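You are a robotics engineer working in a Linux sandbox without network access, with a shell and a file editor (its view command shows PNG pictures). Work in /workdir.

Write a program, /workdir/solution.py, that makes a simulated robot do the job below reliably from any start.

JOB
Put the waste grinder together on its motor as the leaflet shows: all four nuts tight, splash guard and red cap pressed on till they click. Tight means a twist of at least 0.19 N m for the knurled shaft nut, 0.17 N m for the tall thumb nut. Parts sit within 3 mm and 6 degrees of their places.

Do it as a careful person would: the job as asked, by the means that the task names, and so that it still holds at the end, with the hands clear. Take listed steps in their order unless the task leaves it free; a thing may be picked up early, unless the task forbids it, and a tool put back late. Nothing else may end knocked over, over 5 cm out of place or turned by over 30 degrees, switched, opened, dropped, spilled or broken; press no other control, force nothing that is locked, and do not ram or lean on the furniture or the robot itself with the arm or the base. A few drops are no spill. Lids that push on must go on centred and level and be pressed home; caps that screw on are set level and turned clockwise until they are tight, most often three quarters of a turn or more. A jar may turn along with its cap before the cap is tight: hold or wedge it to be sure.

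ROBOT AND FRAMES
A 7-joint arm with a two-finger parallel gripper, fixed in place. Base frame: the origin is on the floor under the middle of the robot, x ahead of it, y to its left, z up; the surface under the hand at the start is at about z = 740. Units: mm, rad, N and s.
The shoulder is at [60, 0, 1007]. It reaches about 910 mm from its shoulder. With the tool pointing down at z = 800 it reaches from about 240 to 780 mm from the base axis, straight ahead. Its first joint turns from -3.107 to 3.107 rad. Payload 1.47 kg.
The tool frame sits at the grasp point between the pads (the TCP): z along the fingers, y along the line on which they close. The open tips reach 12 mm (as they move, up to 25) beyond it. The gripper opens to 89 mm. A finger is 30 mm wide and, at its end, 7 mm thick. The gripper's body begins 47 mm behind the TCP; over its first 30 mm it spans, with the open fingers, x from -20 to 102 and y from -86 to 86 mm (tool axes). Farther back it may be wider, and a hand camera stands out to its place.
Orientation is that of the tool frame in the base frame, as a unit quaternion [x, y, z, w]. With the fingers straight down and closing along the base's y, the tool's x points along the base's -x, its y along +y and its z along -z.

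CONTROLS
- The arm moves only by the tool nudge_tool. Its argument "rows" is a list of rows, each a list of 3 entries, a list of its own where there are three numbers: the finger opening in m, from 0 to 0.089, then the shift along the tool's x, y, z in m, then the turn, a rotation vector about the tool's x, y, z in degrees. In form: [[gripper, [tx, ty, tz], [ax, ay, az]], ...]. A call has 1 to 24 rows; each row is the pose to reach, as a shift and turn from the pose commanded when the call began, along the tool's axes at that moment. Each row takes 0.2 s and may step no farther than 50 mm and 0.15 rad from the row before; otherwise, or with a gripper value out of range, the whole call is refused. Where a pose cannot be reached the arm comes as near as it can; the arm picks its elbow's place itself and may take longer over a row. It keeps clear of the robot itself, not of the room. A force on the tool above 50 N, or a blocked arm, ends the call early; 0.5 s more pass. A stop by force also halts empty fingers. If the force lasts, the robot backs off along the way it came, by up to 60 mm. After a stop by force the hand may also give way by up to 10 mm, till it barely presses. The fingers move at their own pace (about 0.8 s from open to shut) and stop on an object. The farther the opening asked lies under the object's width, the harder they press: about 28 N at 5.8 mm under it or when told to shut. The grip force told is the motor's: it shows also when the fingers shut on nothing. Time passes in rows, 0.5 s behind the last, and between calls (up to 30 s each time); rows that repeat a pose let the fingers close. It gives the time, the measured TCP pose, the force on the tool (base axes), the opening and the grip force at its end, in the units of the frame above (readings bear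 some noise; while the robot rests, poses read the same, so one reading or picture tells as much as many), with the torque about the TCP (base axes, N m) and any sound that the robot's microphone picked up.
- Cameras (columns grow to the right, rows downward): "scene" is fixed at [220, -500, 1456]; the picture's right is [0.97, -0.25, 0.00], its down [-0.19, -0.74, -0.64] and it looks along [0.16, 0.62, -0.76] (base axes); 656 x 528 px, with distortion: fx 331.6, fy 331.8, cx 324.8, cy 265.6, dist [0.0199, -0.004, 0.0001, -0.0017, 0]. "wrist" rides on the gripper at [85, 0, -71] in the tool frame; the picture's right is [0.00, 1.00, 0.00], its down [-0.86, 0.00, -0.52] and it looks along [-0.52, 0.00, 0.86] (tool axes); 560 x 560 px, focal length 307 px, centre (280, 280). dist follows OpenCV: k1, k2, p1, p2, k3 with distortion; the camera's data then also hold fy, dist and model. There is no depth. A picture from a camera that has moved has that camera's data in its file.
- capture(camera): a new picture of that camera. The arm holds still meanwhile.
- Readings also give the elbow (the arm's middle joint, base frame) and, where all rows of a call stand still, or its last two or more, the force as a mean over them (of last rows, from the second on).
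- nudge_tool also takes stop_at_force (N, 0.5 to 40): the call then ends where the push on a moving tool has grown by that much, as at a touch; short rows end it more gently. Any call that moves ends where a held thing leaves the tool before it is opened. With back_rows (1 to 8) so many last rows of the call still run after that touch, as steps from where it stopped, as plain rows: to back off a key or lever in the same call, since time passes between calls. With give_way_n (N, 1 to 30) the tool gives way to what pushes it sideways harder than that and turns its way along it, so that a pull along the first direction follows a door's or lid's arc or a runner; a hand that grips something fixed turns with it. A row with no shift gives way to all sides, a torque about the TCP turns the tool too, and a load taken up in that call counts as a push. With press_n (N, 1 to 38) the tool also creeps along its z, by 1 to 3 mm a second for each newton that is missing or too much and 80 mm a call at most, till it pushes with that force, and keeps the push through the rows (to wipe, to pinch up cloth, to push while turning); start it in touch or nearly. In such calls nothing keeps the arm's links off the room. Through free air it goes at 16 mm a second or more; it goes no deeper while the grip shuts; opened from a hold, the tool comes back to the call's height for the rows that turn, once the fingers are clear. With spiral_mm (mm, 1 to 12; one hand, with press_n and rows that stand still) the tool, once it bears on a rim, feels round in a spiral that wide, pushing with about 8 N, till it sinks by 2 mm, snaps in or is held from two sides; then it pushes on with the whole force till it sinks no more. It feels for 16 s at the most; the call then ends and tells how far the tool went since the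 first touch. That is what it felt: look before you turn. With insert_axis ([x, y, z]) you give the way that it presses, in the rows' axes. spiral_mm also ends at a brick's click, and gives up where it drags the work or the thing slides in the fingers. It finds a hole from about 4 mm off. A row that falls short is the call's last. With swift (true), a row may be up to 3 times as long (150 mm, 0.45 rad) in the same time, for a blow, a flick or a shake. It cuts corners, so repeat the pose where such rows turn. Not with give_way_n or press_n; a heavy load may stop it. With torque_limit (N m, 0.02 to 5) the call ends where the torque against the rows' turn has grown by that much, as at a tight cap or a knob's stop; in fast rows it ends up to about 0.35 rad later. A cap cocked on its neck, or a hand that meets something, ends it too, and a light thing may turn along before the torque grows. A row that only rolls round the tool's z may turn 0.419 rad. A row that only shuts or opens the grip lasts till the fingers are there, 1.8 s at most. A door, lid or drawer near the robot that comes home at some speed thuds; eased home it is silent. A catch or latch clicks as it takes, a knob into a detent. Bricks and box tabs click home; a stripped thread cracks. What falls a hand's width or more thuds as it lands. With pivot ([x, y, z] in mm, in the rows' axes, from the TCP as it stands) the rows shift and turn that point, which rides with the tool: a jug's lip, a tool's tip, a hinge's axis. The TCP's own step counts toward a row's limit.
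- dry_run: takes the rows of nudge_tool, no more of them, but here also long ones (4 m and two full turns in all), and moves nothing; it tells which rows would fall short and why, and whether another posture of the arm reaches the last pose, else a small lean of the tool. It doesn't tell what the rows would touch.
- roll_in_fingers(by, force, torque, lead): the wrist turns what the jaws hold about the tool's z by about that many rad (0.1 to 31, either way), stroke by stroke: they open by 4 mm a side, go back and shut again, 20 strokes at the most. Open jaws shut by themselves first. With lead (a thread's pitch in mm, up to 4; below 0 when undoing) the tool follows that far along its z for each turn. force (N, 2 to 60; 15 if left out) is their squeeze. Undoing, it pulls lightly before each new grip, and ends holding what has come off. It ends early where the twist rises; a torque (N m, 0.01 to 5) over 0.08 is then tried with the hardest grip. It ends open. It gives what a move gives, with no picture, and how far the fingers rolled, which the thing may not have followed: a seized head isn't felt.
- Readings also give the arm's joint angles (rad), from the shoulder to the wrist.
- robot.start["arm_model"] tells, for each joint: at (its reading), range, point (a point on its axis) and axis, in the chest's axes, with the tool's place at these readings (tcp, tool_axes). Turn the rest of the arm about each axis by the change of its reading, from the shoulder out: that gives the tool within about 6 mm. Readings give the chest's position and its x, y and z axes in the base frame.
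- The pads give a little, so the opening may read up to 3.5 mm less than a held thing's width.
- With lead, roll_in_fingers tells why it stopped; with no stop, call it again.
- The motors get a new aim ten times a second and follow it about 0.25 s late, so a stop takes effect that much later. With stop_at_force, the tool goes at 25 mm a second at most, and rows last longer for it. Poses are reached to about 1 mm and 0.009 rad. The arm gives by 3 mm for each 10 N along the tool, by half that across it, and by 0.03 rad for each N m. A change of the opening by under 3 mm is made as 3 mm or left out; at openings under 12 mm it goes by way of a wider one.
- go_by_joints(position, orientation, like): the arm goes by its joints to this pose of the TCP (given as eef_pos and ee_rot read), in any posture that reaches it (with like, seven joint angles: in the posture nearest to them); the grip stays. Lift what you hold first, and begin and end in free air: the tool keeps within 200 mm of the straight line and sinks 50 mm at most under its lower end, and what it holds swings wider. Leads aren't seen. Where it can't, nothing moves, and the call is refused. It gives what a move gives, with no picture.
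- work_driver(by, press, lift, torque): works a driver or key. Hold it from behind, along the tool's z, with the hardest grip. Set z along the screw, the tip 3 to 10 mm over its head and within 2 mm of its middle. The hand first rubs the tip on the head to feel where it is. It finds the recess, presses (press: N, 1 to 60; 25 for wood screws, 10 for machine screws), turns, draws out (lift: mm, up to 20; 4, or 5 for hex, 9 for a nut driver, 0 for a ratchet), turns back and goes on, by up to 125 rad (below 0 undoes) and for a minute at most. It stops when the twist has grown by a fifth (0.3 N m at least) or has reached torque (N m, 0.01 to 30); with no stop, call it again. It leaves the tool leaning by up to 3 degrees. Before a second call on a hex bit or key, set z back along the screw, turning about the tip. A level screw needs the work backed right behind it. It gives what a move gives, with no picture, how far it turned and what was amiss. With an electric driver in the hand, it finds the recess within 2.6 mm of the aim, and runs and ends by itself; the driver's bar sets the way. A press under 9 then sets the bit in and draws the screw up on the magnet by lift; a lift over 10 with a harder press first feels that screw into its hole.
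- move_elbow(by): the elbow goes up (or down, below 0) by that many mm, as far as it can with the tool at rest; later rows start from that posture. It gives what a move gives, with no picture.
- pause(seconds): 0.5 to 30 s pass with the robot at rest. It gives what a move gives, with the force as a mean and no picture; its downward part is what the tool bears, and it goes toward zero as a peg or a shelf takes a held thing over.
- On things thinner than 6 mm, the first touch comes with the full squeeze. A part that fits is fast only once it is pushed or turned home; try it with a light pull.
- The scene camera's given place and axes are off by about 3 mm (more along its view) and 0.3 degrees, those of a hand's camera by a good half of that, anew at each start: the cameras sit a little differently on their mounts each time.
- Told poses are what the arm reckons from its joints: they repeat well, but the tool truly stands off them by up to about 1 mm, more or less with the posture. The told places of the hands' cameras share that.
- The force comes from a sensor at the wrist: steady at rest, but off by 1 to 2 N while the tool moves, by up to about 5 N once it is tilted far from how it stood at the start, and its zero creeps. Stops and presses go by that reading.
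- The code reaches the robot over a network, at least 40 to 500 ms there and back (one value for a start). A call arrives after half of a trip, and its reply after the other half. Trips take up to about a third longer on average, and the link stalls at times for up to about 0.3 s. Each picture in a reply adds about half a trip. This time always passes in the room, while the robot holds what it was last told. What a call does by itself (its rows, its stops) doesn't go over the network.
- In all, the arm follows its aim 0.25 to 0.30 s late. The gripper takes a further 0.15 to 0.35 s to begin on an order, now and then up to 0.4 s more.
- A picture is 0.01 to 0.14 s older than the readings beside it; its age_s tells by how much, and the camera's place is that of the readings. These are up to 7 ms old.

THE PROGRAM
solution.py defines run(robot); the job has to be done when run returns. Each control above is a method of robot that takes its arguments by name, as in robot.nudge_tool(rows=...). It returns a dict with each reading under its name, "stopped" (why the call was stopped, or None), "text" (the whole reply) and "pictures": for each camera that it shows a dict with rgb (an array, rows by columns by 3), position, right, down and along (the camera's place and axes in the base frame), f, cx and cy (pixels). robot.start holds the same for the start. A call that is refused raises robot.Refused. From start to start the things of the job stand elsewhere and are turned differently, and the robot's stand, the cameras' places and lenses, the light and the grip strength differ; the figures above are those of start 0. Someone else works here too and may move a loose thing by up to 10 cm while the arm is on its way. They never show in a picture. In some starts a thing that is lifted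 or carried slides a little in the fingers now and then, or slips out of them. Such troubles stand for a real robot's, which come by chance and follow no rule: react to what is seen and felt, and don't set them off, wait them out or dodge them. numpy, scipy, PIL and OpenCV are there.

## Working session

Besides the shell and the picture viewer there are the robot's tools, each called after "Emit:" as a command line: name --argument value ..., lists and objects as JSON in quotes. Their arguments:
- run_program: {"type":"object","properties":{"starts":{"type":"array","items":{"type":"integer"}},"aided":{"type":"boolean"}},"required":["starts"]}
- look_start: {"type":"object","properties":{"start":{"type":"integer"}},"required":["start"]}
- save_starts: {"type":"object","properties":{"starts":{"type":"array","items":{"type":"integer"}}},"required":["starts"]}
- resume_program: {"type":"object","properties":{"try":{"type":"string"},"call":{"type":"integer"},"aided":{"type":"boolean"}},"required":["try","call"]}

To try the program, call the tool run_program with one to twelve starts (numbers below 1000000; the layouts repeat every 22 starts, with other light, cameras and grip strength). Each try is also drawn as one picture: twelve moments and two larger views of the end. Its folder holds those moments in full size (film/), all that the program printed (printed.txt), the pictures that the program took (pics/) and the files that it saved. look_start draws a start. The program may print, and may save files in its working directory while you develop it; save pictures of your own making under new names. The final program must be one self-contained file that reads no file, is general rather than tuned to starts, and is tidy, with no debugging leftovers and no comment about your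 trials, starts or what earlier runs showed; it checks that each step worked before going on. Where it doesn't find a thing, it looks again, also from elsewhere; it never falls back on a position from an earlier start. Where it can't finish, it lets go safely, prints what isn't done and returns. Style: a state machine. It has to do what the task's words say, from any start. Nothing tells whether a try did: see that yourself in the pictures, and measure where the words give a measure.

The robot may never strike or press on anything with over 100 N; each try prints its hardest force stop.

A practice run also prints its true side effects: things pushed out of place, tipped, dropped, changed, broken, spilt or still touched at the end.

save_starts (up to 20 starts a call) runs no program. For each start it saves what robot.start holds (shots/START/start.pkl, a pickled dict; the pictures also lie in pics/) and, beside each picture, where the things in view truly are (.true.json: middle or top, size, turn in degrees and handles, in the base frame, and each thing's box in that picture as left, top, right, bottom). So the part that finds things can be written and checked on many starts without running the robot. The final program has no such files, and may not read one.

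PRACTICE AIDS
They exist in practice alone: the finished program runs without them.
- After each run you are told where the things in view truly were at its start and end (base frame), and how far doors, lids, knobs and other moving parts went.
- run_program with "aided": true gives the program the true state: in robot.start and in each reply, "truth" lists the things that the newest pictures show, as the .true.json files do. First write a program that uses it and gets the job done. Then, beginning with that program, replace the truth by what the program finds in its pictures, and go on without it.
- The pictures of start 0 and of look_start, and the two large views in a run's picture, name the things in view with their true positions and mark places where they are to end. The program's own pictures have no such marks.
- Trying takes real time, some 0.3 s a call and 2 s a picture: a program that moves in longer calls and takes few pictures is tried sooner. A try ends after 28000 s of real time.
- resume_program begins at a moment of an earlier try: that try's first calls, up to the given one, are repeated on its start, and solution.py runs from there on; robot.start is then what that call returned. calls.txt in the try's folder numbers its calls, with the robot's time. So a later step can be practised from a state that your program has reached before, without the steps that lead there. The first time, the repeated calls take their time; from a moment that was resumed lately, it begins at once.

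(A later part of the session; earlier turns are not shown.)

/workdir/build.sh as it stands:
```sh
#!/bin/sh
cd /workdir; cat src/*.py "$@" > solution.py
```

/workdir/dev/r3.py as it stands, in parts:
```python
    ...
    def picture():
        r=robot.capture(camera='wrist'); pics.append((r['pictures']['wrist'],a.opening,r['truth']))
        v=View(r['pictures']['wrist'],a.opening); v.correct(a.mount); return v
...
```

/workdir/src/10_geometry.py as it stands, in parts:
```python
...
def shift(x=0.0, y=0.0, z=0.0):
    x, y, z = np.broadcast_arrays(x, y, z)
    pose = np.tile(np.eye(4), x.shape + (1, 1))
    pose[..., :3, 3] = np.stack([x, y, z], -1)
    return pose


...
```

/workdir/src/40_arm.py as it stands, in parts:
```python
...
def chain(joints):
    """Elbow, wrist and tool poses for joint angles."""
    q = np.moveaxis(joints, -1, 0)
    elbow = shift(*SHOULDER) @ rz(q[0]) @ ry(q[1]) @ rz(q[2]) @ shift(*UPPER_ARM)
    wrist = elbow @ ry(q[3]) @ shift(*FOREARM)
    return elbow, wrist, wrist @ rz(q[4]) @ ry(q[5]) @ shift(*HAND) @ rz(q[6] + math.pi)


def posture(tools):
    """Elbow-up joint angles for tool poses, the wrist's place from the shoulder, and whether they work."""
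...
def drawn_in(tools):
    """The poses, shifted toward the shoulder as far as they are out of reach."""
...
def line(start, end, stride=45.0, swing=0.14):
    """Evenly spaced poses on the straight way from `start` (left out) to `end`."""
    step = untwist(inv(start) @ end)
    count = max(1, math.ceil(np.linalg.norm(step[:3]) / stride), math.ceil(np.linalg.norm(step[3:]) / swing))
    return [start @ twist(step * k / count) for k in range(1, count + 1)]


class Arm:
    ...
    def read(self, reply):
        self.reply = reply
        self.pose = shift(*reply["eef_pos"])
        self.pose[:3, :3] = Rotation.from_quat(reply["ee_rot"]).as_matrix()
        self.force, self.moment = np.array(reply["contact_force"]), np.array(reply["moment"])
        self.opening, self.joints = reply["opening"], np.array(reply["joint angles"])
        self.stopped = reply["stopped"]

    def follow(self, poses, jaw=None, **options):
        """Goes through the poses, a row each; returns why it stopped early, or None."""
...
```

```bash
cd /workdir && cat src/30_view.py src/35_find.py
```

```text
# ---------------------------------------------------------------- pictures

CAMERA = np.array([[0, -0.856, -0.517, 85.0], [1, 0, 0, 0], [0, -0.517, 0.856, -70.3], [0, 0, 0, 1]])
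RAY_STEPS = np.r_[0.6, 1.3, 2:20:1.5, 20:170:4.0]


def tip_reach(opening):
    """How far the fingertips stand beyond the TCP; they swing out as the fingers close."""
    return math.sqrt(52 ** 2 - ((opening - 20) / 2) ** 2) - 26.7


def in_sight(points, solids, eye):
    """Which points the solids don't hide from `eye`."""
    rays = points[:, None] + unit(eye - points)[:, None] * RAY_STEPS[:, None]
    return np.all([solid.distance(rays).min(1) > 0.02 for solid in solids], 0)


def outline(solids, eye):
    """Points and tangents of the edges that show from `eye`."""
    points, tangents = map(np.vstack, zip(*(solid.edges(eye) for solid in solids)))
    shown = in_sight(points, solids, eye)
    return points[shown], tangents[shown]


class View:
    """A picture of the wrist camera, with the camera's pose."""

    def __init__(self, picture, opening):
        self.rgb, self.opening = picture["rgb"], opening
        self.focus, self.centre = picture["f"], np.array([picture["cx"], picture["cy"]])
        self.told = shift(*picture["position"])
        axes = np.array([picture["right"], picture["down"], picture["along"]])
        self.told[:3, :3] = Rotation.from_matrix(axes.T).as_matrix()
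        self.tool = self.told @ inv(CAMERA)
        self.smooth = cv2.GaussianBlur(self.rgb.astype(np.float32), (0, 0), 0.7)
        self.free = self.beside_fingers(opening)
        self.correct(np.eye(4))

    def correct(self, mount):
        """Sets how the camera truly sits, against where it is said to sit."""
        self.pose = self.told @ mount
        self.back, self.eye = inv(self.pose), self.pose[:3, 3]

    @cached_property
    def field(self):
        return cv2.GaussianBlur(edge_field(self.smooth, self.free), (0, 0), 1.0)

    def beside_fingers(self, opening):
        free = np.ones(self.rgb.shape[:2], np.uint8)
        free[505:] = 0
        blocks = [(15, 0, 6.5, 18, 0), (15, 0, 13, 45, 16), (18, 2, 20, 62, 40), (18, 0, 55, 85, 58)]
        for side in (1, -1):
            for half, inner, outer, far, near in blocks:
                corners = np.array([[x, side * (opening / 2 + y), tip_reach(opening) - z]
                                    for x in (half, -half) for y in (inner, outer) for z in (far, near)])
                local = apply(inv(CAMERA), corners)
                pixels = self.centre + self.focus * local[:, :2] / local[:, 2:]
                cv2.fillConvexPoly(free, cv2.convexHull(pixels.astype(np.int32)), 0)
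        return cv2.erode(free, np.ones((13, 13), np.uint8), borderValue=0)

    def project(self, points):
        local = points @ self.back[:3, :3].T + self.back[:3, 3]
        return self.centre + self.focus * local[..., :2] / np.maximum(local[..., 2:], 1e-3)

    def on_plane(self, pixels, z):
        """Where the pixels' rays meet the level plane at height z."""
        pixels = np.asarray(pixels, float)
        rays = np.concatenate([(pixels - self.centre) / self.focus, np.ones(pixels.shape[:-1] + (1,))], -1)
        rays = rays @ self.pose[:3, :3].T
        return self.eye + rays * (z - self.eye[2]) / np.minimum(rays[..., 2:], -1e-3)

    @staticmethod
    def sample(image, pixels):
        pixels = np.clip(pixels, -9, 9999).astype(np.float32)
        grid = pixels.reshape(len(pixels), -1, 2)
        values = cv2.remap(image, grid[..., 0], grid[..., 1], cv2.INTER_LINEAR)
        return values.reshape(pixels.shape[:-1] + image.shape[2:])

    def match(self, points, tangents, window):
        """The nearest clear edge across each model edge: its pixel, its normal and its weight."""
        pixels = self.project(points)
        along = unit(self.project(points + 0.1 * tangents) - pixels)
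        normals = along[:, ::-1] * [-1, 1]
        steps = np.arange(-window - 1.5, window + 1.6, 0.5)
        probes = pixels[:, None] + normals[:, None] * steps[:, None]
        shade = sum(self.sample(self.smooth, probes + along[:, None] * k) for k in (-1.5, 0, 1.5)) / 3
        slope = np.linalg.norm(shade[:, 2:] - shade[:, :-2], axis=2) / (shade[:, 1:-1].mean(2) + 25)
        left, middle, right, steps = slope[:, :-2], slope[:, 1:-1], slope[:, 2:], steps[2:-2]
        merit = np.sqrt(middle) * (middle >= left) * (middle > right) * np.exp(-0.5 * (steps / (0.6 * window)) ** 2)
        best = np.arange(len(points)), merit.argmax(1)
        left, middle, right = left[best], middle[best], right[best]
        offset = steps[best[1]] + np.clip(0.25 * (left - right) / np.minimum(left - 2 * middle + right, -1e-6), -1, 1)
        weights = np.clip((middle - 0.02) / 0.08, 0, 1) * (merit[best] > 0)
        return pixels + normals * offset[:, None], normals, weights

    def edges_of(self, thing, others=()):
        """The thing's edges that this picture can show, in its own frame."""
        points, tangents = outline(thing.solids, apply(inv(thing.pose), self.eye[None])[0])
        placed = apply(thing.pose, points)
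        shown = self.sample(self.free, self.project(placed)) > 0
        for other in others:
            back = inv(other.pose)
            shown[shown] = in_sight(apply(back, placed[shown]), other.solids, apply(back, self.eye[None])[0])
        return points[shown], tangents[shown]


# ---------------------------------------------------------------- fitting models to pictures

ON_TABLE = (30, 30, 0.03, 1e-4, 1e-4, 0.5)
MOUNT_SLACK = (1.5, 1.5, 1.5, 0.004, 0.004, 0.004)


def fit(thing, views, slack=ON_TABLE, window=8.0, others=(), axes=np.eye(4), mount=None):
    """The thing, moved till its edges lie on those in the views, with the share of them that match.

    `slack` tells how far it may shift along and turn about `axes`. With `mount`, the camera's seat is
    fitted as well, in place.
    """
    frame = axes.copy()
    frame[:3, 3] = thing.bounds[0]
    prior = np.r_[slack, MOUNT_SLACK if mount is not None else [1e-6] * 6] ** -2.0 * 0.3
    moved, seat = Thing(thing.kind, thing.pose, 0.0), np.zeros(6) if mount is None else untwist(mount)
    total, edges = np.r_[np.zeros(6), seat], []
    for k, width in enumerate(np.r_[np.geomspace(window, 1.5, 6), 1.5]):
        if k in (0, 3):
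            edges = [(view, *view.edges_of(moved, others)) for view in views]
            edges = [each for each in edges if len(each[1]) > 5]
        if not edges:
            return moved
        slopes, misses, weights = map(np.concatenate, zip(*(misfit(*each, moved.pose, frame, width) for each in edges)))
        step = np.zeros(12)
        for _ in range(4):
            trust = weights / (1 + ((misses + slopes @ step) / (0.3 * width)) ** 2)
            step = -np.linalg.solve(slopes.T @ (slopes * trust[:, None]) + np.diag(prior),
                                    slopes.T @ (trust * misses) + prior * total)
        total += step
        moved.pose = frame @ twist(total[:6]) @ inv(frame) @ thing.pose
        if mount is not None:
            mount[:] = twist(total[6:])
            for view in views:
                view.correct(mount)
    moved.score = float(np.mean(weights * np.exp(-0.5 * (misses / 0.8) ** 2)))
    moved.seen = len(weights)
    return moved


def misfit(view, points, tangents, pose, frame, window):
    """How each edge point's miss changes with the thing's and the camera's pose; the misses; their weights."""
    points = apply(pose, points)
    found, normals, weights = view.match(points, tangents @ pose[:3, :3].T, window)
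    local = apply(view.back, points)
    depth = np.maximum(local[:, 2:], 1.0)
    pull = np.c_[normals, -(normals * local[:, :2]).sum(1, keepdims=True) / depth] * view.focus / depth
    turned = pull @ view.pose[:3, :3].T @ frame[:3, :3]
    slopes = np.c_[turned, np.cross(apply(inv(frame), points), turned), -pull, -np.cross(local, pull)]
    return slopes, ((view.project(points) - found) * normals).sum(1), weights


# ---------------------------------------------------------------- finding things

LYING = shift(z=6.9) @ ry(math.radians(82))
ABOVE = np.array([0, 0, 1e4])


@dataclass
class Look:
    """What marks a kind: its edges at `level`, tried in `yaws`, then all its edges in `spins`."""
    level: float
    yaws: tuple = (0.0,)
    spins: tuple = (0.0,)
    rest: np.ndarray = field(default_factory=lambda: np.eye(4))


LOOKS = {
    "motor": Look(RIM, spins=circle(240)), "hopper": Look(81.5, spins=circle(180)), "ring": Look(40),
    "plate": Look(4, spins=circle(90)[:45]), "guard": Look(14.7), "holder": Look(8.5, circle(90)[:45]),
    "thumb nut": Look(10, circle(32), rest=shift(-27) @ LYING), "seal": Look(9), "shaft nut": Look(16),
    "cap": Look(18.6), "spacer": Look(10), "lug": Look(11, circle(20)),
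}


def edge_field(image, valid):
    """Each pixel's edge as the cosine and sine of twice its direction, scaled by its clearness."""
    gx, gy = cv2.Sobel(image, -1, 1, 0) / 8, cv2.Sobel(image, -1, 0, 1) / 8
    field = np.dstack([(gy * gy - gx * gx).sum(2), -2 * (gx * gy).sum(2)])
    size = np.linalg.norm(field, axis=2) + 1e-6
    clear = np.clip((np.sqrt(size) / (image.mean(2) + 25) - 0.015) / 0.06, 0, 1) * valid
    return field * (clear / size)[..., None].astype(np.float32)


def doubled(directions):
    x, y = np.moveaxis(unit(directions), -1, 0)
    return np.stack([x * x - y * y, 2 * x * y], -1)


def stencil(kind, yaw, grain):
    """A kernel that answers the kind's edges in a plan view."""
    look = LOOKS[kind]
    pose = rz(yaw) @ look.rest
    solids = SOLIDS[kind] if len(look.spins) == 1 else [s for s in SOLIDS[kind] if not s.middle[:2].any()]
    points, tangents = outline(solids, apply(inv(pose), ABOVE[None])[0])
    points, tangents = apply(pose, points), tangents @ pose[:3, :3].T
    keep = (np.abs(points[:, 2] - look.level) < (16 if kind == "thumb nut" else 0.5)) & (np.abs(tangents[:, 2]) < 0.8)
    cells = np.round(points[keep, :2] / grain).astype(int)
    half = np.abs(cells).max()
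    kernel = np.zeros((2 * half + 1, 2 * half + 1, 2), np.float32)
    np.add.at(kernel, (cells[:, 1] + half, cells[:, 0] + half), doubled(tangents[keep, :2]) / keep.sum())
    return kernel


def seeds(view, kind, allowed, count):
    """Poses at which the kind's stencil answers most, best first."""
    look = LOOKS[kind]
    height = view.eye[2] - TABLE - look.level
    grain = max(height / view.focus, 0.9) * (1.4 if kind == "holder" else 1)
    steps = np.arange(-1.15 * height, 1.15 * height, grain)
    middle = view.on_plane(view.centre - [0, 50], TABLE + look.level)
    plane = middle + np.stack([*np.meshgrid(steps, steps), np.zeros((len(steps),) * 2)], -1)
    pixels = view.project(plane)
    valid = view.sample(view.free, pixels) > 0
    field = edge_field(view.sample(view.smooth, pixels), valid)
    answers = np.array([sum(cv2.filter2D(field[..., k], -1, kernel[..., k]) for k in (0, 1))
                        for kernel in (stencil(kind, yaw, grain) for yaw in look.yaws)])
    best = answers.max(0)
    rows, columns = np.nonzero((best > 0.25) & (best >= cv2.dilate(best, np.ones((11, 11)))))
    spots = [(best[i, j], i, j) for i, j in zip(rows, columns) if allowed(plane[i, j])]
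    return [shift(*plane[i, j, :2], TABLE) @ rz(look.yaws[answers[:, i, j].argmax()]) @ look.rest
            for _, i, j in sorted(spots, reverse=True)[:count]]


def likeliest(views, kind, poses, eye=ABOVE):
    """Of many poses, the one at which the kind's edges, as they show from `eye`, lie best on those in the views."""
    points, tangents = outline(SOLIDS[kind], eye)
    answers = 0
    for view in views:
        pixels = view.project(apply(poses, points))
        along = view.project(apply(poses, points + 0.1 * tangents)) - pixels
        answers += (view.sample(view.field, pixels) * doubled(along)).sum((1, 2))
    return poses[answers.argmax()]


def candidates(view, kind, allowed, count, others=()):
    """The kind, fitted at its best seeds in a view."""
    found = []
    for pose in seeds(view, kind, allowed, count):
        if len(LOOKS[kind].spins) > 1:
            pose = fit(Thing(kind, pose), [view], (9, 9, 0.03, 1e-4, 1e-4, 1e-4), 3, others).pose
            pose = likeliest([view], kind, pose @ rz(LOOKS[kind].spins))
        found.append(fit(Thing(kind, pose), [view], window=3, others=others))
    return found


def find_leaflet(views, bench):
    x, y, yaw = (each.ravel() for each in np.meshgrid(
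        np.arange(160, 270, 4.0), np.arange(-170, 130, 4.0), np.radians(np.arange(-7, 7.1, 1))))
    pose = likeliest(views, "leaflet", bench @ shift(x, y) @ rz(yaw), np.array([-1e4, 0, 1e4]))
    return fit(Thing("leaflet", pose), views, window=4)
```

```bash
cd /workdir && cat src/40_arm.py src/50_plan.py src/60_hand.py src/70_look.py
```

```text
# ---------------------------------------------------------------- the arm's shape and reach

SHOULDER = np.array([60.0, 0.0, 1007.0])
UPPER_ARM, FOREARM, HAND = (52.5, 0.0, 293.0), (-77.5, 0.0, 342.5), (-76.0, 0.0, 246.8)
JOINT_LIMITS = np.array([[-3.0, -1.95, -3.0, 0.0, -2.9, -1.6, -2.98], [3.0, 2.0, 3.0, 3.1, 2.9, 3.05, 2.98]])
STRETCH, FAR = 645.0, 40.0
COLUMN = Tube(100, 0, 1090, 0, SHOULDER[0])


def chain(joints):
    """Elbow, wrist and tool poses for joint angles."""
    q = np.moveaxis(joints, -1, 0)
    elbow = shift(*SHOULDER) @ rz(q[0]) @ ry(q[1]) @ rz(q[2]) @ shift(*UPPER_ARM)
    wrist = elbow @ ry(q[3]) @ shift(*FOREARM)
    return elbow, wrist, wrist @ rz(q[4]) @ ry(q[5]) @ shift(*HAND) @ rz(q[6] + math.pi)


def posture(tools):
    """Elbow-up joint angles for tool poses, the wrist's place from the shoulder, and whether they work."""
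    upper, fore = np.linalg.norm(UPPER_ARM), np.linalg.norm(FOREARM)
    upper_skew, fore_skew = math.atan2(UPPER_ARM[0], UPPER_ARM[2]), math.atan2(FOREARM[0], FOREARM[2])
    target, axis = tools[..., :3, 3] - SHOULDER, tools[..., :3, 2]
    inward = -target * [1, 1, 0]
    side = unit(inward - axis * (inward * axis).sum(-1, keepdims=True))
    for _ in range(14):
        wrist = target - HAND[2] * axis - HAND[0] * side
        q1 = np.arctan2(wrist[..., 1], wrist[..., 0])
        bend = np.arccos(np.clip(((wrist ** 2).sum(-1) - upper ** 2 - fore ** 2) / (2 * upper * fore), -1, 1))
        q2 = (np.arctan2(np.hypot(wrist[..., 0], wrist[..., 1]), wrist[..., 2]) - upper_skew
              - np.arctan2(fore * np.sin(bend), upper + fore * np.cos(bend)))
        q4 = bend + upper_skew - fore_skew
        forearm = rz(q1) @ ry(q2 + q4)
        rest = np.swapaxes(forearm[..., :3, :3], -1, -2) @ tools[..., :3, :3]
        q5 = np.arctan2(rest[..., 1, 2], rest[..., 0, 2])
        q6 = np.arccos(np.clip(rest[..., 2, 2], -1, 1))
        side = unit(side + (forearm @ rz(q5) @ ry(q6))[..., :3, 0])
    q7 = np.arctan2(-rest[..., 2, 1], rest[..., 2, 0])
    joints = np.stack([q1, q2, 0 * q1, q4, q5, q6, q7], -1)
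    good = np.all((joints > JOINT_LIMITS[0]) & (joints < JOINT_LIMITS[1]), -1) & (q6 > 0.3) & (np.abs(q5) < 1.9)
    good &= np.linalg.norm(wrist, axis=-1) < STRETCH + 0.5
    good &= np.linalg.norm(chain(joints)[2][..., :3, 3] - tools[..., :3, 3], axis=-1) < 2
    return joints, wrist, good


def drawn_in(tools):
    """The poses, shifted toward the shoulder as far as they are out of reach."""
    tools = np.array(tools)
    for _ in range(2):
        wrist = posture(tools)[1]
        spare = np.hypot(wrist[..., 0], wrist[..., 1]) - np.sqrt(np.maximum(STRETCH ** 2 - wrist[..., 2] ** 2, 0))
        tools[..., :3, 3] -= unit(wrist * [1, 1, 0]) * np.maximum(spare, 0)[..., None]
    return tools


def hand_balls(opening):
    """Balls (x, y, z, radius) that stand for the fingers, the gripper and its camera, in the tool frame."""
    tip, balls = tip_reach(opening), []
    for side in (1, -1):
        for back, faces in ((0, (0, 7)), (8, (0, 7)), (16, (0, 13)), (28, (0, 13)), (42, (0, 16))):
            balls += [(x, side * (opening / 2 + y), tip - back, 0) for x in (-15, -7.5, 0, 7.5, 15) for y in faces]
        for out, z in ((16, tip - 54), (26, -48), (27, -62)):
            balls += [(x, side * (opening / 2 + out), z, 17) for x in (-7, 7)]
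        balls += [(x, side * 33, z, 24) for x, z in ((0, -68), (-6, -90), (6, -90), (-14, -118), (14, -118))]
        balls += [(-44, side * 12, z, 20) for z in (-108, -130)]
    balls += [(0, 0, -68, 24), (0, 0, -95, 32), (91, 0, -81, 25), (66, 0, -96, 14), (44, 0, -108, 14)]
    balls += [(0, 0, z, 47) for z in (-150, -180, -210, -245)]
    return np.array(balls, float)


def clearances(tools, joints, balls, obstacles):
    """For each pose, the room that the hand and the forearm leave to the table and to each obstacle."""
    elbow, wrist, _ = chain(joints)
    ends = [elbow[..., :3, 3], wrist[..., :3, 3], tools[..., :3, 3] - HAND[2] * tools[..., :3, 2]]
    links = np.stack([a + (b - a) * t for a, b in zip(ends, ends[1:]) for t in (0, 0.25, 0.5, 0.75)], -2)
    hand = apply(tools, balls[:, :3])
    points = np.concatenate([hand, links], -2)
    radii = np.broadcast_to(np.r_[balls[:, 3], [72.0] * 4, [58.0] * 4], points.shape[:-1])
    rooms = [(points[..., 2] - TABLE - radii).min(-1), (COLUMN.distance(hand) - balls[:, 3]).min(-1)]
    for thing in obstacles:
        middle, size = thing.bounds
        near = ((points - middle) ** 2).sum(-1) < (radii + size + FAR) ** 2
        gaps = np.full(near.shape, FAR)
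        gaps[near] = thing.distance(points[near]) - radii[near]
        rooms.append(gaps.min(-1))
    return np.stack(rooms, -1)


# ---------------------------------------------------------------- the arm's controls

def line(start, end, stride=45.0, swing=0.14):
    """Evenly spaced poses on the straight way from `start` (left out) to `end`."""
    step = untwist(inv(start) @ end)
    count = max(1, math.ceil(np.linalg.norm(step[:3]) / stride), math.ceil(np.linalg.norm(step[3:]) / swing))
    return [start @ twist(step * k / count) for k in range(1, count + 1)]


class Arm:
    """Turns absolute poses into the robot's relative rows; keeps the readings and the commanded pose."""

    def __init__(self, robot):
        self.robot = robot
        self.jaw = 89.0
        self.mount = np.eye(4)
        self.read(robot.start)
        self.aim = self.pose

    def read(self, reply):
        self.reply = reply
        self.pose = shift(*reply["eef_pos"])
        self.pose[:3, :3] = Rotation.from_quat(reply["ee_rot"]).as_matrix()
        self.force, self.moment = np.array(reply["contact_force"]), np.array(reply["moment"])
        self.opening, self.joints = reply["opening"], np.array(reply["joint angles"])
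        self.stopped = reply["stopped"]

    def follow(self, poses, jaw=None, **options):
        """Goes through the poses, a row each; returns why it stopped early, or None."""
        self.jaw = self.jaw if jaw is None else float(np.clip(jaw, 0, 89))
        for first in range(0, len(poses), 24):
            batch = poses[first:first + 24]
            steps = [untwist(inv(self.aim) @ pose) for pose in batch]
            rows = [[self.jaw / 1000, (s[:3] / 1000).tolist(), np.degrees(s[3:]).tolist()] for s in steps]
            self.read(self.robot.nudge_tool(rows=rows, **options))
            self.aim = self.pose if self.stopped or "press_n" in options else batch[-1]
            if self.stopped:
                break
        return self.stopped

    def move(self, pose, stride=45.0, **options):
        return self.follow(line(self.aim, pose, stride), **options)

    def rise(self, height, **options):
        return self.move(shift(z=height) @ self.aim, **options)

    def set_jaw(self, opening):
        self.follow([self.aim], jaw=opening)

    def swing(self, pose):
        """Goes by the joints to a pose in the elbow-up posture."""
        self.read(self.robot.go_by_joints(
            position=pose[:3, 3].tolist(), orientation=Rotation.from_matrix(pose[:3, :3]).as_quat().tolist(),
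            like=posture(pose)[0].tolist()))
        self.aim = self.pose if self.stopped else pose
        return self.stopped

    def picture(self):
        view = View(self.robot.capture(camera="wrist")["pictures"]["wrist"], self.opening)
        view.correct(self.mount)
        return view


# ---------------------------------------------------------------- planning grips

@dataclass
class Hold:
    """How a kind is gripped: the pads meet it at `level`, `aside` from its axis, and reach `bite` lower."""
    width: float
    level: float
    bite: float
    gap: float = 16.0
    aside: float = 0.0


HOLDS = {
    "seal": Hold(30, 5.5, 3.5), "spacer": Hold(22, 6, 4), "plate": Hold(26, 11.5, 5, 12),
    "lug": Hold(16, 6.5, 4.5, 14), "shaft nut": Hold(25.6, 10, 6), "ring": Hold(5, 33, 7, 17, 54.5),
    "hopper": Hold(79, 75, 6.5, 10), "thumb nut": Hold(25, 48, 5), "guard": Hold(29, 9, 6, 14, 30.5),
    "cap": Hold(22, 12, 6.5),
}
LYING_HOLD = Hold(25, 46.8, 9.5)
LEANS = np.radians([0, 8, -8, 16, -16, 23, -23, 30, -30, 38])
RISES = np.array([0, 8, 17, 27, 40, 55, 75, 100, 125, 150, 175, 200, 230])
RELEASE_GAP = 10.0


def hold_of(thing):
    return LYING_HOLD if thing.lying else HOLDS[thing.kind]


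def grips(thing):
    """Tool poses that take the thing: all round it where it is round, upright or leaning."""
    hold, headings = hold_of(thing), circle(24)
    if thing.lying:
        headings = math.atan2(thing.pose[1, 2], thing.pose[0, 2]) + circle(2)
    elif thing.kind == "lug":
        headings = heading_of(thing.pose) + circle(2)
    asides = (hold.aside, -hold.aside) if hold.aside else (0.0,)
    heading, lean, aside = (each.ravel() for each in np.meshgrid(headings, LEANS, asides))
    slope, side = np.tan(np.abs(lean)) + 1e-9, np.where(lean < 0, -1, 1)
    behind = (np.minimum(30 * np.cos(lean), hold.bite / slope) - hold.bite * slope) / 2
    corner = shift(*(thing.pose @ shift(z=hold.level))[:3, 3]) @ rz(heading) @ shift(-side * behind, aside, -hold.bite)
    return corner @ facing(0, lean) @ shift(15 * side, 0, -tip_reach(hold.width))


def load_balls(thing, tool):
    """The thing's skin as balls that ride with the tool."""
    points = apply(inv(tool), thing.skin)
    return np.c_[points, np.zeros(len(points))]


def columns(tools):
    """The ways straight up from tool poses, drawn in where the reach ends."""
    return drawn_in(shift(z=RISES) @ tools[..., None, :, :])


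def effort(tools, opening, obstacles, straight, sweep=0.0):
    """The cost of coming down to each tool pose: infinite where the arm can't, more where it leans or is cramped.

    The last `straight` mm must be plumb, and there must be room to turn by `sweep` either way.
    """
    shape, tools = tools.shape[:-2], tools.reshape(-1, 4, 4)
    _, first, back = np.unique(np.round(tools[:, :3] * [20, 20, 20, 1]).reshape(-1, 12) + 0.0, True, True, axis=0)
    tools = tools[first]
    cost = np.full(len(tools), np.inf)
    joints, wrist, good = posture(tools)
    good &= posture(shift(z=straight) @ tools)[2] & (tools[:, 2, 2] < -0.5)
    if good.any():
        chosen = tools[good]
        ways = columns(chosen)
        for turn in (sweep, -sweep) if sweep else ():
            foot = shift(*np.moveaxis(apply(chosen, np.array([[0, 0, 20.0]]))[:, 0], -1, 0))
            ways = np.concatenate([ways, (foot @ rz(turn) @ inv(foot) @ chosen)[:, None]], 1)
        way_joints, _, reached = posture(ways)
        rooms = clearances(ways, way_joints, hand_balls(opening), obstacles).min(1)
        smooth = np.abs(way_joints - joints[good, None]).max((1, 2)) < 1.5
        cost[good] = np.where(reached.all(1) & smooth & (rooms.min(1) > 1.0), (8 * np.exp(-rooms[:, 1:] / 4)).sum(1), np.inf)
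    lean = np.arccos(np.clip(-tools[:, 2, 2], -1, 1))
    stretch = np.linalg.norm(wrist, axis=-1)
    cost += 4 * lean + 0.1 * joints[:, 6] ** 2 + 0.3 * joints[:, 4] ** 2 + np.exp((np.minimum(stretch, 700) - STRETCH) / 12)
    return cost[back.ravel()].reshape(shape)


@dataclass
class Move:
    """A part's way from where it is to a goal."""
    thing: Thing
    tool: np.ndarray
    goal: np.ndarray
    cost: float


def plan_move(thing, goals, extras, obstacles, straight, sweep=0.0):
    """The cheapest grip and goal, of goals that cost `extras` more; None if no grip serves both ends."""
    hold, tools = hold_of(thing), grips(thing)
    taking = effort(tools, hold.width + hold.gap, obstacles + [thing], 15)
    tools, taking = tools[np.isfinite(taking)], taking[np.isfinite(taking)]
    if not len(tools):
        return None
    ends = goals[None] @ inv(thing.pose) @ tools[:, None]
    costs = taking[:, None] + extras + effort(ends, min(hold.width + RELEASE_GAP, 89), obstacles, straight, sweep)
    grip, goal = np.unravel_index(costs.argmin(), costs.shape)
    return Move(thing, tools[grip], goals[goal], costs[grip, goal]) if np.isfinite(costs[grip, goal]) else None


# ---------------------------------------------------------------- moving about

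class Mover:
    """Moves the hand, and what it holds, clear of the things that are known."""

    def __init__(self, robot):
        self.arm = Arm(robot)
        self.loose, self.built, self.room = [], [], []
        self.held = None

    @property
    def obstacles(self):
        return self.loose + self.built + self.room

    def carried(self, tool=None):
        """The held part as it stands with the tool there, or where it is now."""
        return Thing(self.held.kind, (self.arm.pose if tool is None else tool) @ self.held.pose)

    def balls(self):
        balls = hand_balls(self.arm.opening)
        return np.vstack([balls, load_balls(self.held, np.eye(4))]) if self.held else balls

    def headroom(self, tool):
        """How far the tool must rise to pass over everything."""
        balls = self.balls()
        sky = max([TABLE + SHAFT_TOP] + [thing.skin[:, 2].max() for thing in self.built]) + 30
        return max(sky - (apply(tool, balls[:, :3])[:, 2] - balls[:, 3]).min(), 0)

    def climb(self, tool, start, end, **options):
        """Goes up or down over a tool pose, from one height over it to another."""
        heights = np.linspace(start, end, 2 + int(abs(end - start) / 25))
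        marks = [self.arm.aim] + list(drawn_in(shift(z=heights[1:]) @ tool))
        return self.arm.follow([pose for a, b in zip(marks, marks[1:]) for pose in line(a, b)], **options)

    def lift(self):
        height = self.headroom(self.arm.aim)
        if height > 3 and self.climb(self.arm.aim, 0, height):
            raise Trouble(f"stopped while lifting: {self.arm.stopped}")

    def way_is_clear(self, poses):
        marks = posture(np.array(poses))[0]
        joints = np.vstack([np.linspace(a, b, 25) for a, b in zip(marks, marks[1:])])
        rooms = clearances(chain(joints)[2], joints, self.balls(), self.obstacles).min(1)
        return rooms.min() > min(12, rooms[0] - 1, rooms[-1] - 1)

    def travel(self, pose):
        """Lifts the hand and takes it to a pose in free air."""
        self.lift()
        ends = [self.arm.aim, pose]
        inner = [drawn_back(end) for end in ends]
        for route in ([pose], [inner[0], pose], [inner[1], pose], inner + [pose]):
            if self.way_is_clear(ends[:1] + route):
                break
        for mark in route:
            joints = np.array([posture(self.arm.aim)[0], posture(mark)[0]])
            legs = 1 + int(abs(joints[1, 0] - joints[0, 0]) / 0.9)
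            for leg in list(chain(np.linspace(*joints, legs + 1)[1:-1])[2]) + [mark]:
                if self.arm.swing(leg):
                    raise Trouble(f"stopped on the way: {self.arm.stopped}")

    def arrive(self, tool, height):
        """Takes the hand over a tool pose, no lower than `height`; returns how high over it the hand is."""
        height = max(height, self.headroom(tool))
        self.travel(drawn_in(shift(z=height) @ tool))
        return height


def drawn_back(tool):
    """The pose, nearer to the shoulder and higher."""
    out = (tool[:3, 3] - SHOULDER) * [1, 1, 0]
    step = unit(out) * (400 - np.linalg.norm(out)) + [0, 0, max(1070 - tool[2, 3], 0)]
    return shift(*step) @ tool


# ---------------------------------------------------------------- looking round

LOOKOUTS = [(-170, -220), (-170, 130), (50, 130), (50, -170), (-130, -40), (150, -40), (150, -300), (-40, 220)]


def outward(point):
    return math.atan2(point[1] - SHOULDER[1], point[0] - SHOULDER[0])


class Looker(Mover):
    """Finds the bench and keeps track of the things on it."""

    def draw_in(self):
        """Brings the hand near the shoulder, where no wall is, and the elbow up."""
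        self.home = shift(*SHOULDER) @ rz(outward(self.arm.pose[:3, 3])) @ shift(270, 0, 150)
        self.arm.move(shift(*(self.home - self.arm.pose)[:3, 3]) @ self.arm.pose)
        self.arm.swing(self.home @ facing(0))

    def spot_motor(self, lean):
        """The likeliest motor in pictures from near the shoulder."""
        found = []
        for heading in (0, 0.75, -0.75):
            self.arm.swing(self.home @ shift(60, 0, 60) @ facing(heading, lean))
            view = self.arm.picture()
            found += candidates(view, "motor", lambda point: 250 < np.hypot(*(point - SHOULDER)[:2]) < 850, 4)
        return max((each for each in found if each.seen > 300), key=lambda each: each.score, default=None)

    def measure_motor(self, motor):
        """The motor, measured from three sides; this also shows how the camera sits on the hand."""
        over = drawn_in(shift(*motor.pose[:2, 3], TABLE + 205) @ facing(outward(motor.pose[:3, 3])))
        views = []
        for roll in (-2.1, 0, 2.1):
            self.travel(over @ rz(roll))
            views.append(self.arm.picture())
        motor = Thing("motor", likeliest(views, "motor", motor.pose @ rz(LOOKS["motor"].spins)))
        self.arm.mount = np.eye(4)
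        for window in (12, 3):
            motor = fit(motor, views, window=window, mount=self.arm.mount)
        return motor

    def look_down(self, x, y):
        """A picture from high over a place in the bench frame."""
        point = (self.bench @ shift(x, y))[:3, 3]
        eye = shift(*SHOULDER[:2], TABLE + 390) @ rz(outward(point)) @ shift(max(np.hypot(*(point - SHOULDER)[:2]), 380))
        tool = eye @ facing(0, 0.54)
        self.travel(drawn_in(shift(*(eye - tool @ CAMERA)[:3, 3]) @ tool))
        return self.arm.picture()
```

```bash
cd /workdir && cat dev/e3.py dev/aid.py dev/lib.py dev/r3.py tmp/t2.py tmp/sh.py tmp/t4.py
```

```text
import pickle
np.set_printoptions(precision=2,suppress=True,linewidth=170)
LOG=open('log.txt','w')
def log(*a): print(*a,file=LOG,flush=True)
def U(P): return untwist(P)*[1,1,1,57.3,57.3,57.3]
class Dev(Mover):
    def __init__(s,robot):
        super().__init__(robot); s.robot=robot; s.n=0; s.ims=[]
        rd=s.arm.read
        def read(r):
            rd(r); s.n+=1
            ex=[l for l in r['text'].splitlines() if l.split(':')[0] not in('t','eef_pos','ee_rot','contact_force','moment','opening','grasp_force','joint angles','elbow','chest position','chest axes','mean force','joints allow a turn about the tool\'s z of') and 'truth' not in l[:8]]
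            if ex: log('      >',s.n,' | '.join(ex)[:400])
        s.arm.read=read
    def pic(s): s.n+=1; return s.arm.picture()
    def truth(s):
        s.n+=2
        T=[]
        for c in('scene','wrist'):
            for t in s.robot.capture(camera=c)['truth']:
                if not any(t['centre']==u['centre'] for u in T): T.append(t)
        return [x for x in map(from_truth,T) if x]
    def show(s,v,things,txt,**k):
        s.ims.append(label(drawn(v,things,others=things,**k),f'{s.n} {txt}')); sheet(s.ims,'sheet.png',6)
    def st(s,txt):
        a=s.arm; log('   ',s.n,txt,'F',a.force,'M',a.moment,'open',a.opening,'grip',a.reply['grasp_force'],'err',U(inv(a.aim)@a.pose))
    def start(s):
        a=s.arm
        p=a.pose[:3,3]-SHOULDER; az=math.atan2(p[1],p[0])
        home=shift(*SHOULDER)@rz(az)@shift(270,0,150)
        near=a.pose.copy(); near[:3,3]=home[:3,3]; a.move(near); a.swing(home@facing(0))
        a.swing(shift(*SHOULDER)@rz(az*.7)@shift(400,0,200)@facing(0,.7))
        T=s.truth(); m=[t for t in T if t.kind=='motor'][0]
        s.loose=[t for t in T if t is not m]; s.built=[m]; s.room=[Thing('room',m.pose)]
        d=m.pose[:3,3]-SHOULDER; T=drawn_in(shift(*m.pose[:2,3],945)@facing(math.atan2(d[1],d[0]))); V=[]
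        for k in(-2.1,0,2.1): s.travel(T@rz(k)); V.append(s.pic())
        m=fit(m,V,mount=a.mount); m=fit(m,V,window=3,mount=a.mount); s.built=[m]; s.B=m.pose
        log('motor',U(m.pose),'mount',U(a.mount),[t.kind for t in s.loose])
    def again(s,opening):
        a=s.arm; a.set_jaw(opening); a.rise(100); a.set_jaw(89)
        a.swing(shift(380,0,1200)@facing(0,.6))
        T=s.truth(); a.swing(shift(380,-150,1200)@facing(-.3,.5)); T+=[t for t in s.truth() if min(apart(t.pose,u.pose)+(t.kind!=u.kind)*9 for u in T)>5]; m=[t for t in T if t.kind=='motor'][0]
        s.loose=[t for t in T if t is not m and t.pose[2,3]<800]; on=[t for t in T if t.pose[2,3]>800]; s.built=[m]+on; s.room=[Thing('room',m.pose),Thing('leaflet',m.pose@shift(187.5,47)),Thing('easel',m.pose@shift(187.5,47))]
        a.mount=twist(np.r_[.13,.13,-.29,np.radians([-.28,.24,.15])])
        s.travel(shift(*m.pose[:2,3],1000)@facing(0)); m=fit(m,[s.pic()],slack=(3,3,.05,1e-4,1e-4,.05),others=on); s.built[0]=m; s.B=m.pose
        log('motor',U(m.pose),[t.kind for t in s.loose],[t.kind for t in on])
    def lying(s,t):
        c=t.bounds[0]*0+(t.pose@shift(z=26.8))[:3,3]; d=c-SHOULDER
        s.travel(drawn_in(shift(c[0],c[1],945)@facing(math.atan2(d[1],d[0])))); v=s.pic()
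        F=[fit(Thing(t.kind,shift(*c)@rz(h)@ry(1.433)@shift(z=-26.8)),[v],slack=(9,9,.05,1e-4,1e-4,.3),window=5) for h in circle(16)]
        f=max(F,key=lambda f:f.score); t.pose=f.pose; s.show(v,[f],'lying %.2f'%f.score)
    def screw(s,tool,goal,pitch=1.25):
        a=s.arm; C=shift(*goal[:3,3]); T=shift(z=a.pose[2,3]-tool[2,3]-.5)@tool; z0=a.pose[2,3]
        def at(ang,done): return shift(z=-pitch*done/TURN)@C@rz(-ang)@inv(C)@T
        lo,hi=max(-1.5,-2.8-a.joints[6]),min(1.5,2.8-a.joints[6]); x=0; done=0; w=HOLDS[s.held.kind].width+9
        for k in range(24):
            a.follow([at(y,done+y-x) for y in np.linspace(x,hi,11)[1:]],torque_limit=.15); s.st('turn dz %.2f done %.1f'%(a.pose[2,3]-z0,done/TURN)) if k%3==0 or a.stopped else 0
            st=a.stopped; done+=(wrap(heading_of(T)-heading_of(a.pose)) if st else hi)-x; a.set_jaw(w); x=lo
            a.swing(at(lo,done)) if st else a.follow([at(y,done) for y in np.linspace(hi,lo,9)[1:]]); a.set_jaw(0)
            if st: break
        a.follow([at(lo+.08*i,done) for i in range(1,14)],torque_limit=.5); s.st('tight %.2f turns'%(done/TURN))
    def pick(s,t,planner):
        a=s.arm
        for k in range(3):
            s.loose.remove(t); m=planner(t); s.loose.append(t); hold=hold_of(t)
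            log(t.kind,'plan',m.cost,'lean',np.degrees(np.arcsin(m.tool[2,0])),'j',posture(m.tool)[0])
            a.set_jaw(hold.width+hold.gap)
            h=s.arrive(m.tool,50); 
            s.climb(m.tool,h,35,stop_at_force=8); s.st('pre')
            u=min([x for x in s.truth() if x.kind==t.kind],key=lambda x:apart(x.pose,t.pose))
            if apart(u.pose,t.pose)>5 and not t.lying: log('MOVED'); t.pose=u.pose; continue
            break
        v=s.pic(); f=fit(t,[v],slack=ON_TABLE if not t.lying else (9,9,.05,.003,.003,.2),window=8); log('   fit',U(inv(t.pose)@f.pose),f.score); s.show(v,[f],'pre %.2f'%f.score)
        G=inv(t.pose)@m.tool; tool=f.pose@G
        if t.kind not in('lug','plate','hopper') and not t.lying: f.pose=shift(*(f.pose-t.pose)[:3,3])@t.pose; tool=f.pose@G
        a.move(shift(z=35)@tool); a.move(tool,stop_at_force=6); s.st('down')
        a.set_jaw(0); s.st('shut')
        v=s.pic(); g=fit(f,[v],slack=(2,2,.03,1e-4,1e-4,.05),window=5); log('   fit shut',U(inv(f.pose)@g.pose),g.score); s.show(v,[g],'shut %.2f'%g.score)
        if t.kind not in('lug','plate','hopper') and not t.lying: g.pose=shift(*(g.pose-f.pose)[:3,3])@f.pose
        s.loose.remove(t); s.held=Thing(t.kind,inv(a.pose)@g.pose); log('   held',U(s.held.pose)[:3])
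        s.lift(); s.st('lifted')
        return m
    def hover(s,goal,straight,target):
        a=s.arm; tool=goal@inv(s.held.pose)
        h=s.arrive(tool,straight); s.climb(tool,h,straight,stop_at_force=8); s.st('hover')
        v=s.pic(); c=s.carried(); f=fit(c,[v],slack=(2,.3,.5,.01,.05,.01),axes=a.pose,window=5)
        b=fit(target,[v],slack=(2,2,.3,1e-4,1e-4,.01),window=4,others=s.built[1:]+[f])
        log('   in hand',U(inv(c.pose)@f.pose),f.score,'target',U(inv(target.pose)@b.pose),b.score,b.seen); s.show(v,[f,b],'hover')
        yaw=rz(0) if c.kind in('lug','plate','hopper') else rz(-heading_of(inv(c.pose)@f.pose))
        s.held.pose=inv(a.pose)@shift(*(f.pose-c.pose)[:3,3])@c.pose
        goal=shift(*(b.pose-target.pose)[:2,3],0)@goal
        tool=goal@inv(s.held.pose); a.move(shift(z=straight)@tool); s.st('aligned')
        return tool,goal
    def lower(s,tool,goal,force=5):
        a=s.arm; a.move(shift(z=-3)@tool,stop_at_force=force); s.st('lowered'); e=U(inv(goal)@s.carried().pose); log('   seat',e); return e[2]
    def release(s):
        a=s.arm; c=s.carried(); a.set_jaw(HOLDS[c.kind].width+RELEASE_GAP); s.st('opened'); s.held=None
        s.climb(a.aim,0,40); v=s.pic(); f=fit(c,[v],slack=(2,2,2,.02,.02,.05),others=s.built); log('   after',U(inv(s.B)@f.pose),f.score); s.show(v,[f],'after',size=130)
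        return f
    def step(s,kind,goals,straight,sweep=0.,t=None):
        t=t or [x for x in s.loose if x.kind==kind][0]
        m=s.pick(t,lambda t:plan_move(t,goals,0,s.obstacles,straight,sweep))
        tool,goal=s.hover(m.goal,straight,s.built[0]); z=s.lower(tool,goal)
        return tool,goal,z
    def put(s,kind,goals,straight):
        tool,goal,z=s.step(kind,goals,straight)
        if z>1.5:
            a=s.arm; a.follow([a.aim]*2,press_n=12,spiral_mm=3,insert_axis=list(-a.aim[2,:3])); s.st('spiral'); log('   seat',U(inv(goal)@s.carried().pose))
        f=s.release(); s.built.append(f); return f
ANY=rz(circle(24))

NAMES={'grinder motor':'motor','shaft seal':'seal','shaft spacer':'spacer','spinning plate':'plate','swivel lug':'lug','knurled shaft nut':'shaft nut','grind ring':'ring','grinder hopper':'hopper','tall thumb nut':'thumb nut','splash guard':'guard','inlet cap':'cap','nut holder':'holder'}
def from_truth(t):
    k=NAMES.get(t['name'])
    if not k: return None
    yaw=math.radians(t['yaw']); P=shift(t['centre'][0],t['centre'][1],t['foot_top_z'][0] if k!='thumb nut' else t['centre'][2])
    if k=='motor': P=P@rz(yaw+TURN/4)@shift(-14.5)
    elif k=='hopper': P=P@rz(yaw+TURN/4)@shift(-7.5)
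    elif k=='lug': P=P@rz(yaw)@shift(-4.5)
    elif k=='thumb nut': P=P@rz(yaw)@ry(math.radians(t['tilt']))@shift(0,0,-26.8)
    else: P=P@rz(yaw)
    return Thing(k,P)
def drawn(view,things,size=None,N=280,others=(),focus=None):
    uv=[view.project(apply(t.pose,view.edges_of(t,[o for o in others if o is not t])[0])) for t in things]
    allp=np.vstack(uv+[np.zeros((0,2))])
    if size=='all' or not len(allp): c=np.array([280,280]);h=280
    else: c=(allp.max(0)+allp.min(0))/2; h=size or (allp.max(0)-allp.min(0)).max()/2+12
    s=N/2/h; A=np.array([[s,0,N/2-c[0]*s],[0,s,N/2-c[1]*s]])
    im=cv2.warpAffine(view.rgb[...,::-1].copy(),A,(N,N),flags=cv2.INTER_CUBIC); im=(255*(im/255.)**.7).astype(np.uint8)
    for k,U in enumerate(uv):
        for p in U: cv2.circle(im,tuple(map(int,(A@[*p,1])*16)),10,[(0,255,0),(255,0,255),(0,255,255),(255,255,0)][k%4],-1,cv2.LINE_AA,4)
    return im
def sheet(ims,out,cols=5):
    ims=list(ims)
    while len(ims)%cols: ims.append(ims[0]*0)
    cv2.imwrite(out,np.vstack([np.hstack(ims[i:i+cols]) for i in range(0,len(ims),cols)]))
def label(im,s):
    cv2.putText(im,s,(3,13),0,.42,(0,0,0),3); cv2.putText(im,s,(3,13),0,.42,(0,255,255),1); return im
import glob,pickle,sys,time
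exec(''.join(open(f).read() for f in sorted(glob.glob('/workdir/src/*.py'))))
exec(open('/workdir/dev/aid.py').read())
np.set_printoptions(precision=2,suppress=True,linewidth=170)
LAY=pickle.load(open('/workdir/tmp/lay.pkl','rb'))
import pickle
def run(robot):
    d=Looker(robot); a=d.arm; pics=[]
    def picture():
        r=robot.capture(camera='wrist'); pics.append((r['pictures']['wrist'],a.opening,r['truth']))
        v=View(r['pictures']['wrist'],a.opening); v.correct(a.mount); return v
    a.picture=picture
    d.draw_in(); m=d.spot_motor(.8); s0=m.score
    d.built=[m]; m=d.measure_motor(m); d.built=[m]; d.bench=m.pose; d.room=[Thing('room',m.pose)]
    for x,y in LOOKOUTS: d.look_down(x,y)
    pickle.dump((pics,a.mount,m.pose,s0,m.score),open('survey.pkl','wb'))
exec(open('/workdir/dev/lib.py').read())
for L in range(22):
    T=[x for x in map(from_truth,LAY[L]) if x]; B=[t for t in T if t.kind=='motor'][0].pose
    obs=T+[Thing('room',B)]; out=[]; t0=time.time()
    any_=rz(circle(24))
    plate=B@shift(z=121)@rz(TURN/4)
    steps=[('seal',B@shift(z=102)@any_,55),('spacer',B@shift(z=111)@any_,45),('plate',plate@rz(circle(2)),35),('lug',(plate@shift(33,0,4))[None],25),('lug',(plate@rz(math.pi)@shift(33,0,4))[None],25),('shaft nut',B@shift(z=137.5)@any_,20),('ring',B@shift(z=102)@any_,50),('hopper',(B@shift(z=114))[None],42)]
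    steps+=[('thumb nut',B@shift(x,y,119)@any_,25) for x,y in STUDS]+[('guard',B@shift(z=183)@any_,20),('cap',B@shift(-66,0,168.5)@any_,25)]
    loose=[t for t in T if t.kind not in('motor','holder')]; H=[t for t in T if t.kind=='holder'][0]
    def d(tool): return '%d'%round(math.degrees(math.asin(tool[2,0])))
    for k,g,st in steps:
        t=[x for x in loose if x.kind==k][0]; loose.remove(t); obs.remove(t)
        if k=='thumb nut':
            t=Thing(k,H.pose@shift(0,0,8.5))
        m=plan_move(t,g,0,obs,st,.45*('nut' in k))
        out.append(k[:3]+(':--' if not m else ':%s/%.0f'%(d(m.tool),m.cost)))
        obs.append(Thing(k,g[0]))
    print(L,' '.join(out),'%.1fs'%(time.time()-t0))
import sys,pickle,cv2,numpy as np
# usage: sh.py out scale cols files...
out,sc,cols=sys.argv[1],float(sys.argv[2]),int(sys.argv[3])
ims=[]
for f in sys.argv[4:]:
    crop=None
    if ':' in f: f,c=f.split(':'); crop=list(map(int,c.split(',')))
    if f.endswith('pkl'):
        r=pickle.load(open(f,'rb')); im=list(r['pictures'].values())[0]['rgb'][...,::-1]
    else: im=cv2.imread(f)
    if crop: im=im[crop[1]:crop[3],crop[0]:crop[2]]
    im=cv2.resize(np.ascontiguousarray(im),None,fx=sc,fy=sc,interpolation=cv2.INTER_CUBIC if sc>1 else cv2.INTER_AREA)
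    cv2.putText(im,f.split('/')[-1][:-4],(3,14),0,.5,(0,255,255),1)
    ims.append(im)
h=max(i.shape[0] for i in ims);w=max(i.shape[1] for i in ims)
ims=[cv2.copyMakeBorder(i,0,h-i.shape[0],0,w-i.shape[1],0) for i in ims]
while len(ims)%cols: ims.append(ims[0]*0)
cv2.imwrite(out,np.vstack([np.hstack(ims[i:i+cols]) for i in range(0,len(ims),cols)]))
exec(open('/workdir/dev/lib.py').read())
for L in range(22):
    B=[from_truth(t) for t in LAY[L] if t['name']=='grinder motor'][0].pose
    o=[]
    for s in range(L,80,22):
        d=pickle.load(open(f'shots/{s}/start.pkl','rb')); p=np.array(d['eef_pos'])-SHOULDER
        o.append('%.2f/%d/%d'%(math.atan2(p[1],p[0]),np.hypot(*p[:2]),p[2]))
    m=B[:3,3]-SHOULDER
    print(L,'motor az %.2f r %d'%(math.atan2(m[1],m[0]),np.hypot(*m[:2])),'sh',apply(inv(B),SHOULDER[None])[0][:2].round(),o)
ims=[]
for s in (0,2,3,4,6,7,8,9):
    P=pickle.load(open(f'runs/010_start{s}/survey.pkl','rb'))
    B=[from_truth(t) for t in LAY[s] if t['name']=='grinder motor'][0].pose
    v=View(P[1][1],P[1][2])
    y,x=np.meshgrid(np.arange(400,-560,-2.),np.arange(520,-300,-2.))
    W=apply(B,np.stack([x,y,0*x],-1).reshape(-1,3)).reshape(x.shape+(3,))
    im=v.sample(v.rgb,v.project(W))[...,::-1].copy()
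    for k in range(-500,600,100):
        im[(np.abs(x-k)<1)&(y%8<3)]=(0,255,0); im[(np.abs(y-k)<1)&(x%8<3)]=(0,255,0)
    im[(np.abs(x)<1)|(np.abs(y)<1)]=(0,0,255)
    ims.append(label(im,str(s)))
sheet(ims,'tmp/a.png',4)
```

View /workdir/start0/pics/000_scene.png

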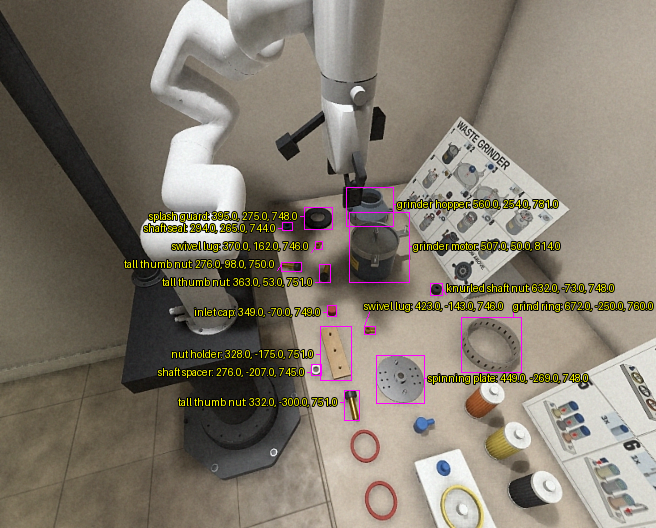

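```bash
cd /workdir && python - <<'E'
import re
p='src/40_arm.py'; s=open(p).read()
old=s[s.index('    def swing(self, pose):'):s.index('    def picture(self):')]
new='''    def trace(self, marks, **options):
        """Goes in straight lines from mark to mark."""
        return self.follow([pose for a, b in zip([self.aim, *marks], marks) for pose in line(a, b)], **options)

    def swing(self, pose):
        """Goes by the joints to a pose in the elbow-up posture; by rows where the robot finds no way."""
        joints, turn = posture(pose)[0], Rotation.from_matrix(pose[:3, :3])
        try:
            self.read(self.robot.go_by_joints(
                position=pose[:3, 3].tolist(), orientation=turn.as_quat().tolist(), like=joints.tolist()))
        except self.robot.Refused:
            return self.trace([*chain(np.linspace(posture(self.aim)[0], joints, 9)[1:-1])[2], pose])
        self.aim = self.pose if self.stopped else pose
        return self.stopped

'''
s=s.replace(old,new).replace('range(0, len(poses), 24)','range(0, len(poses), 20)').replace('first + 24','first + 20')
open(p,'w').write(s)
p='src/60_hand.py'; s=open(p).read()
s=s.replace('''        marks = [self.arm.aim] + list(drawn_in(shift(z=heights[1:]) @ tool))
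        return self.arm.follow([pose for a, b in zip(marks, marks[1:]) for pose in line(a, b)], **options)
''','''        return self.arm.trace(drawn_in(shift(z=heights[1:]) @ tool), **options)
''')
open(p,'w').write(s)
E
./build.sh dev/aid.py dev/r3.py; python -c "import solution"; ls runs runs/021_start22
```

```text
runs:
002_start1
004_start0
005_start0
008_start0
009_start8
010_start0
010_start1
010_start10
010_start2
010_start3
010_start4
010_start5
010_start6
010_start7
010_start8
010_start9
011_start0
012_start0
013_start0
014_start0
015_start0
016_start0
017_start0
018_start0
019_start0
020_start0
021_start22
021_start23
021_start24
021_start25
021_start26
021_start27
021_start28
021_start29
021_start30
021_start31
021_start32

runs/021_start22:
calls.txt
film
film.png
pics
printed.txt
solution.py
survey.pkl
```

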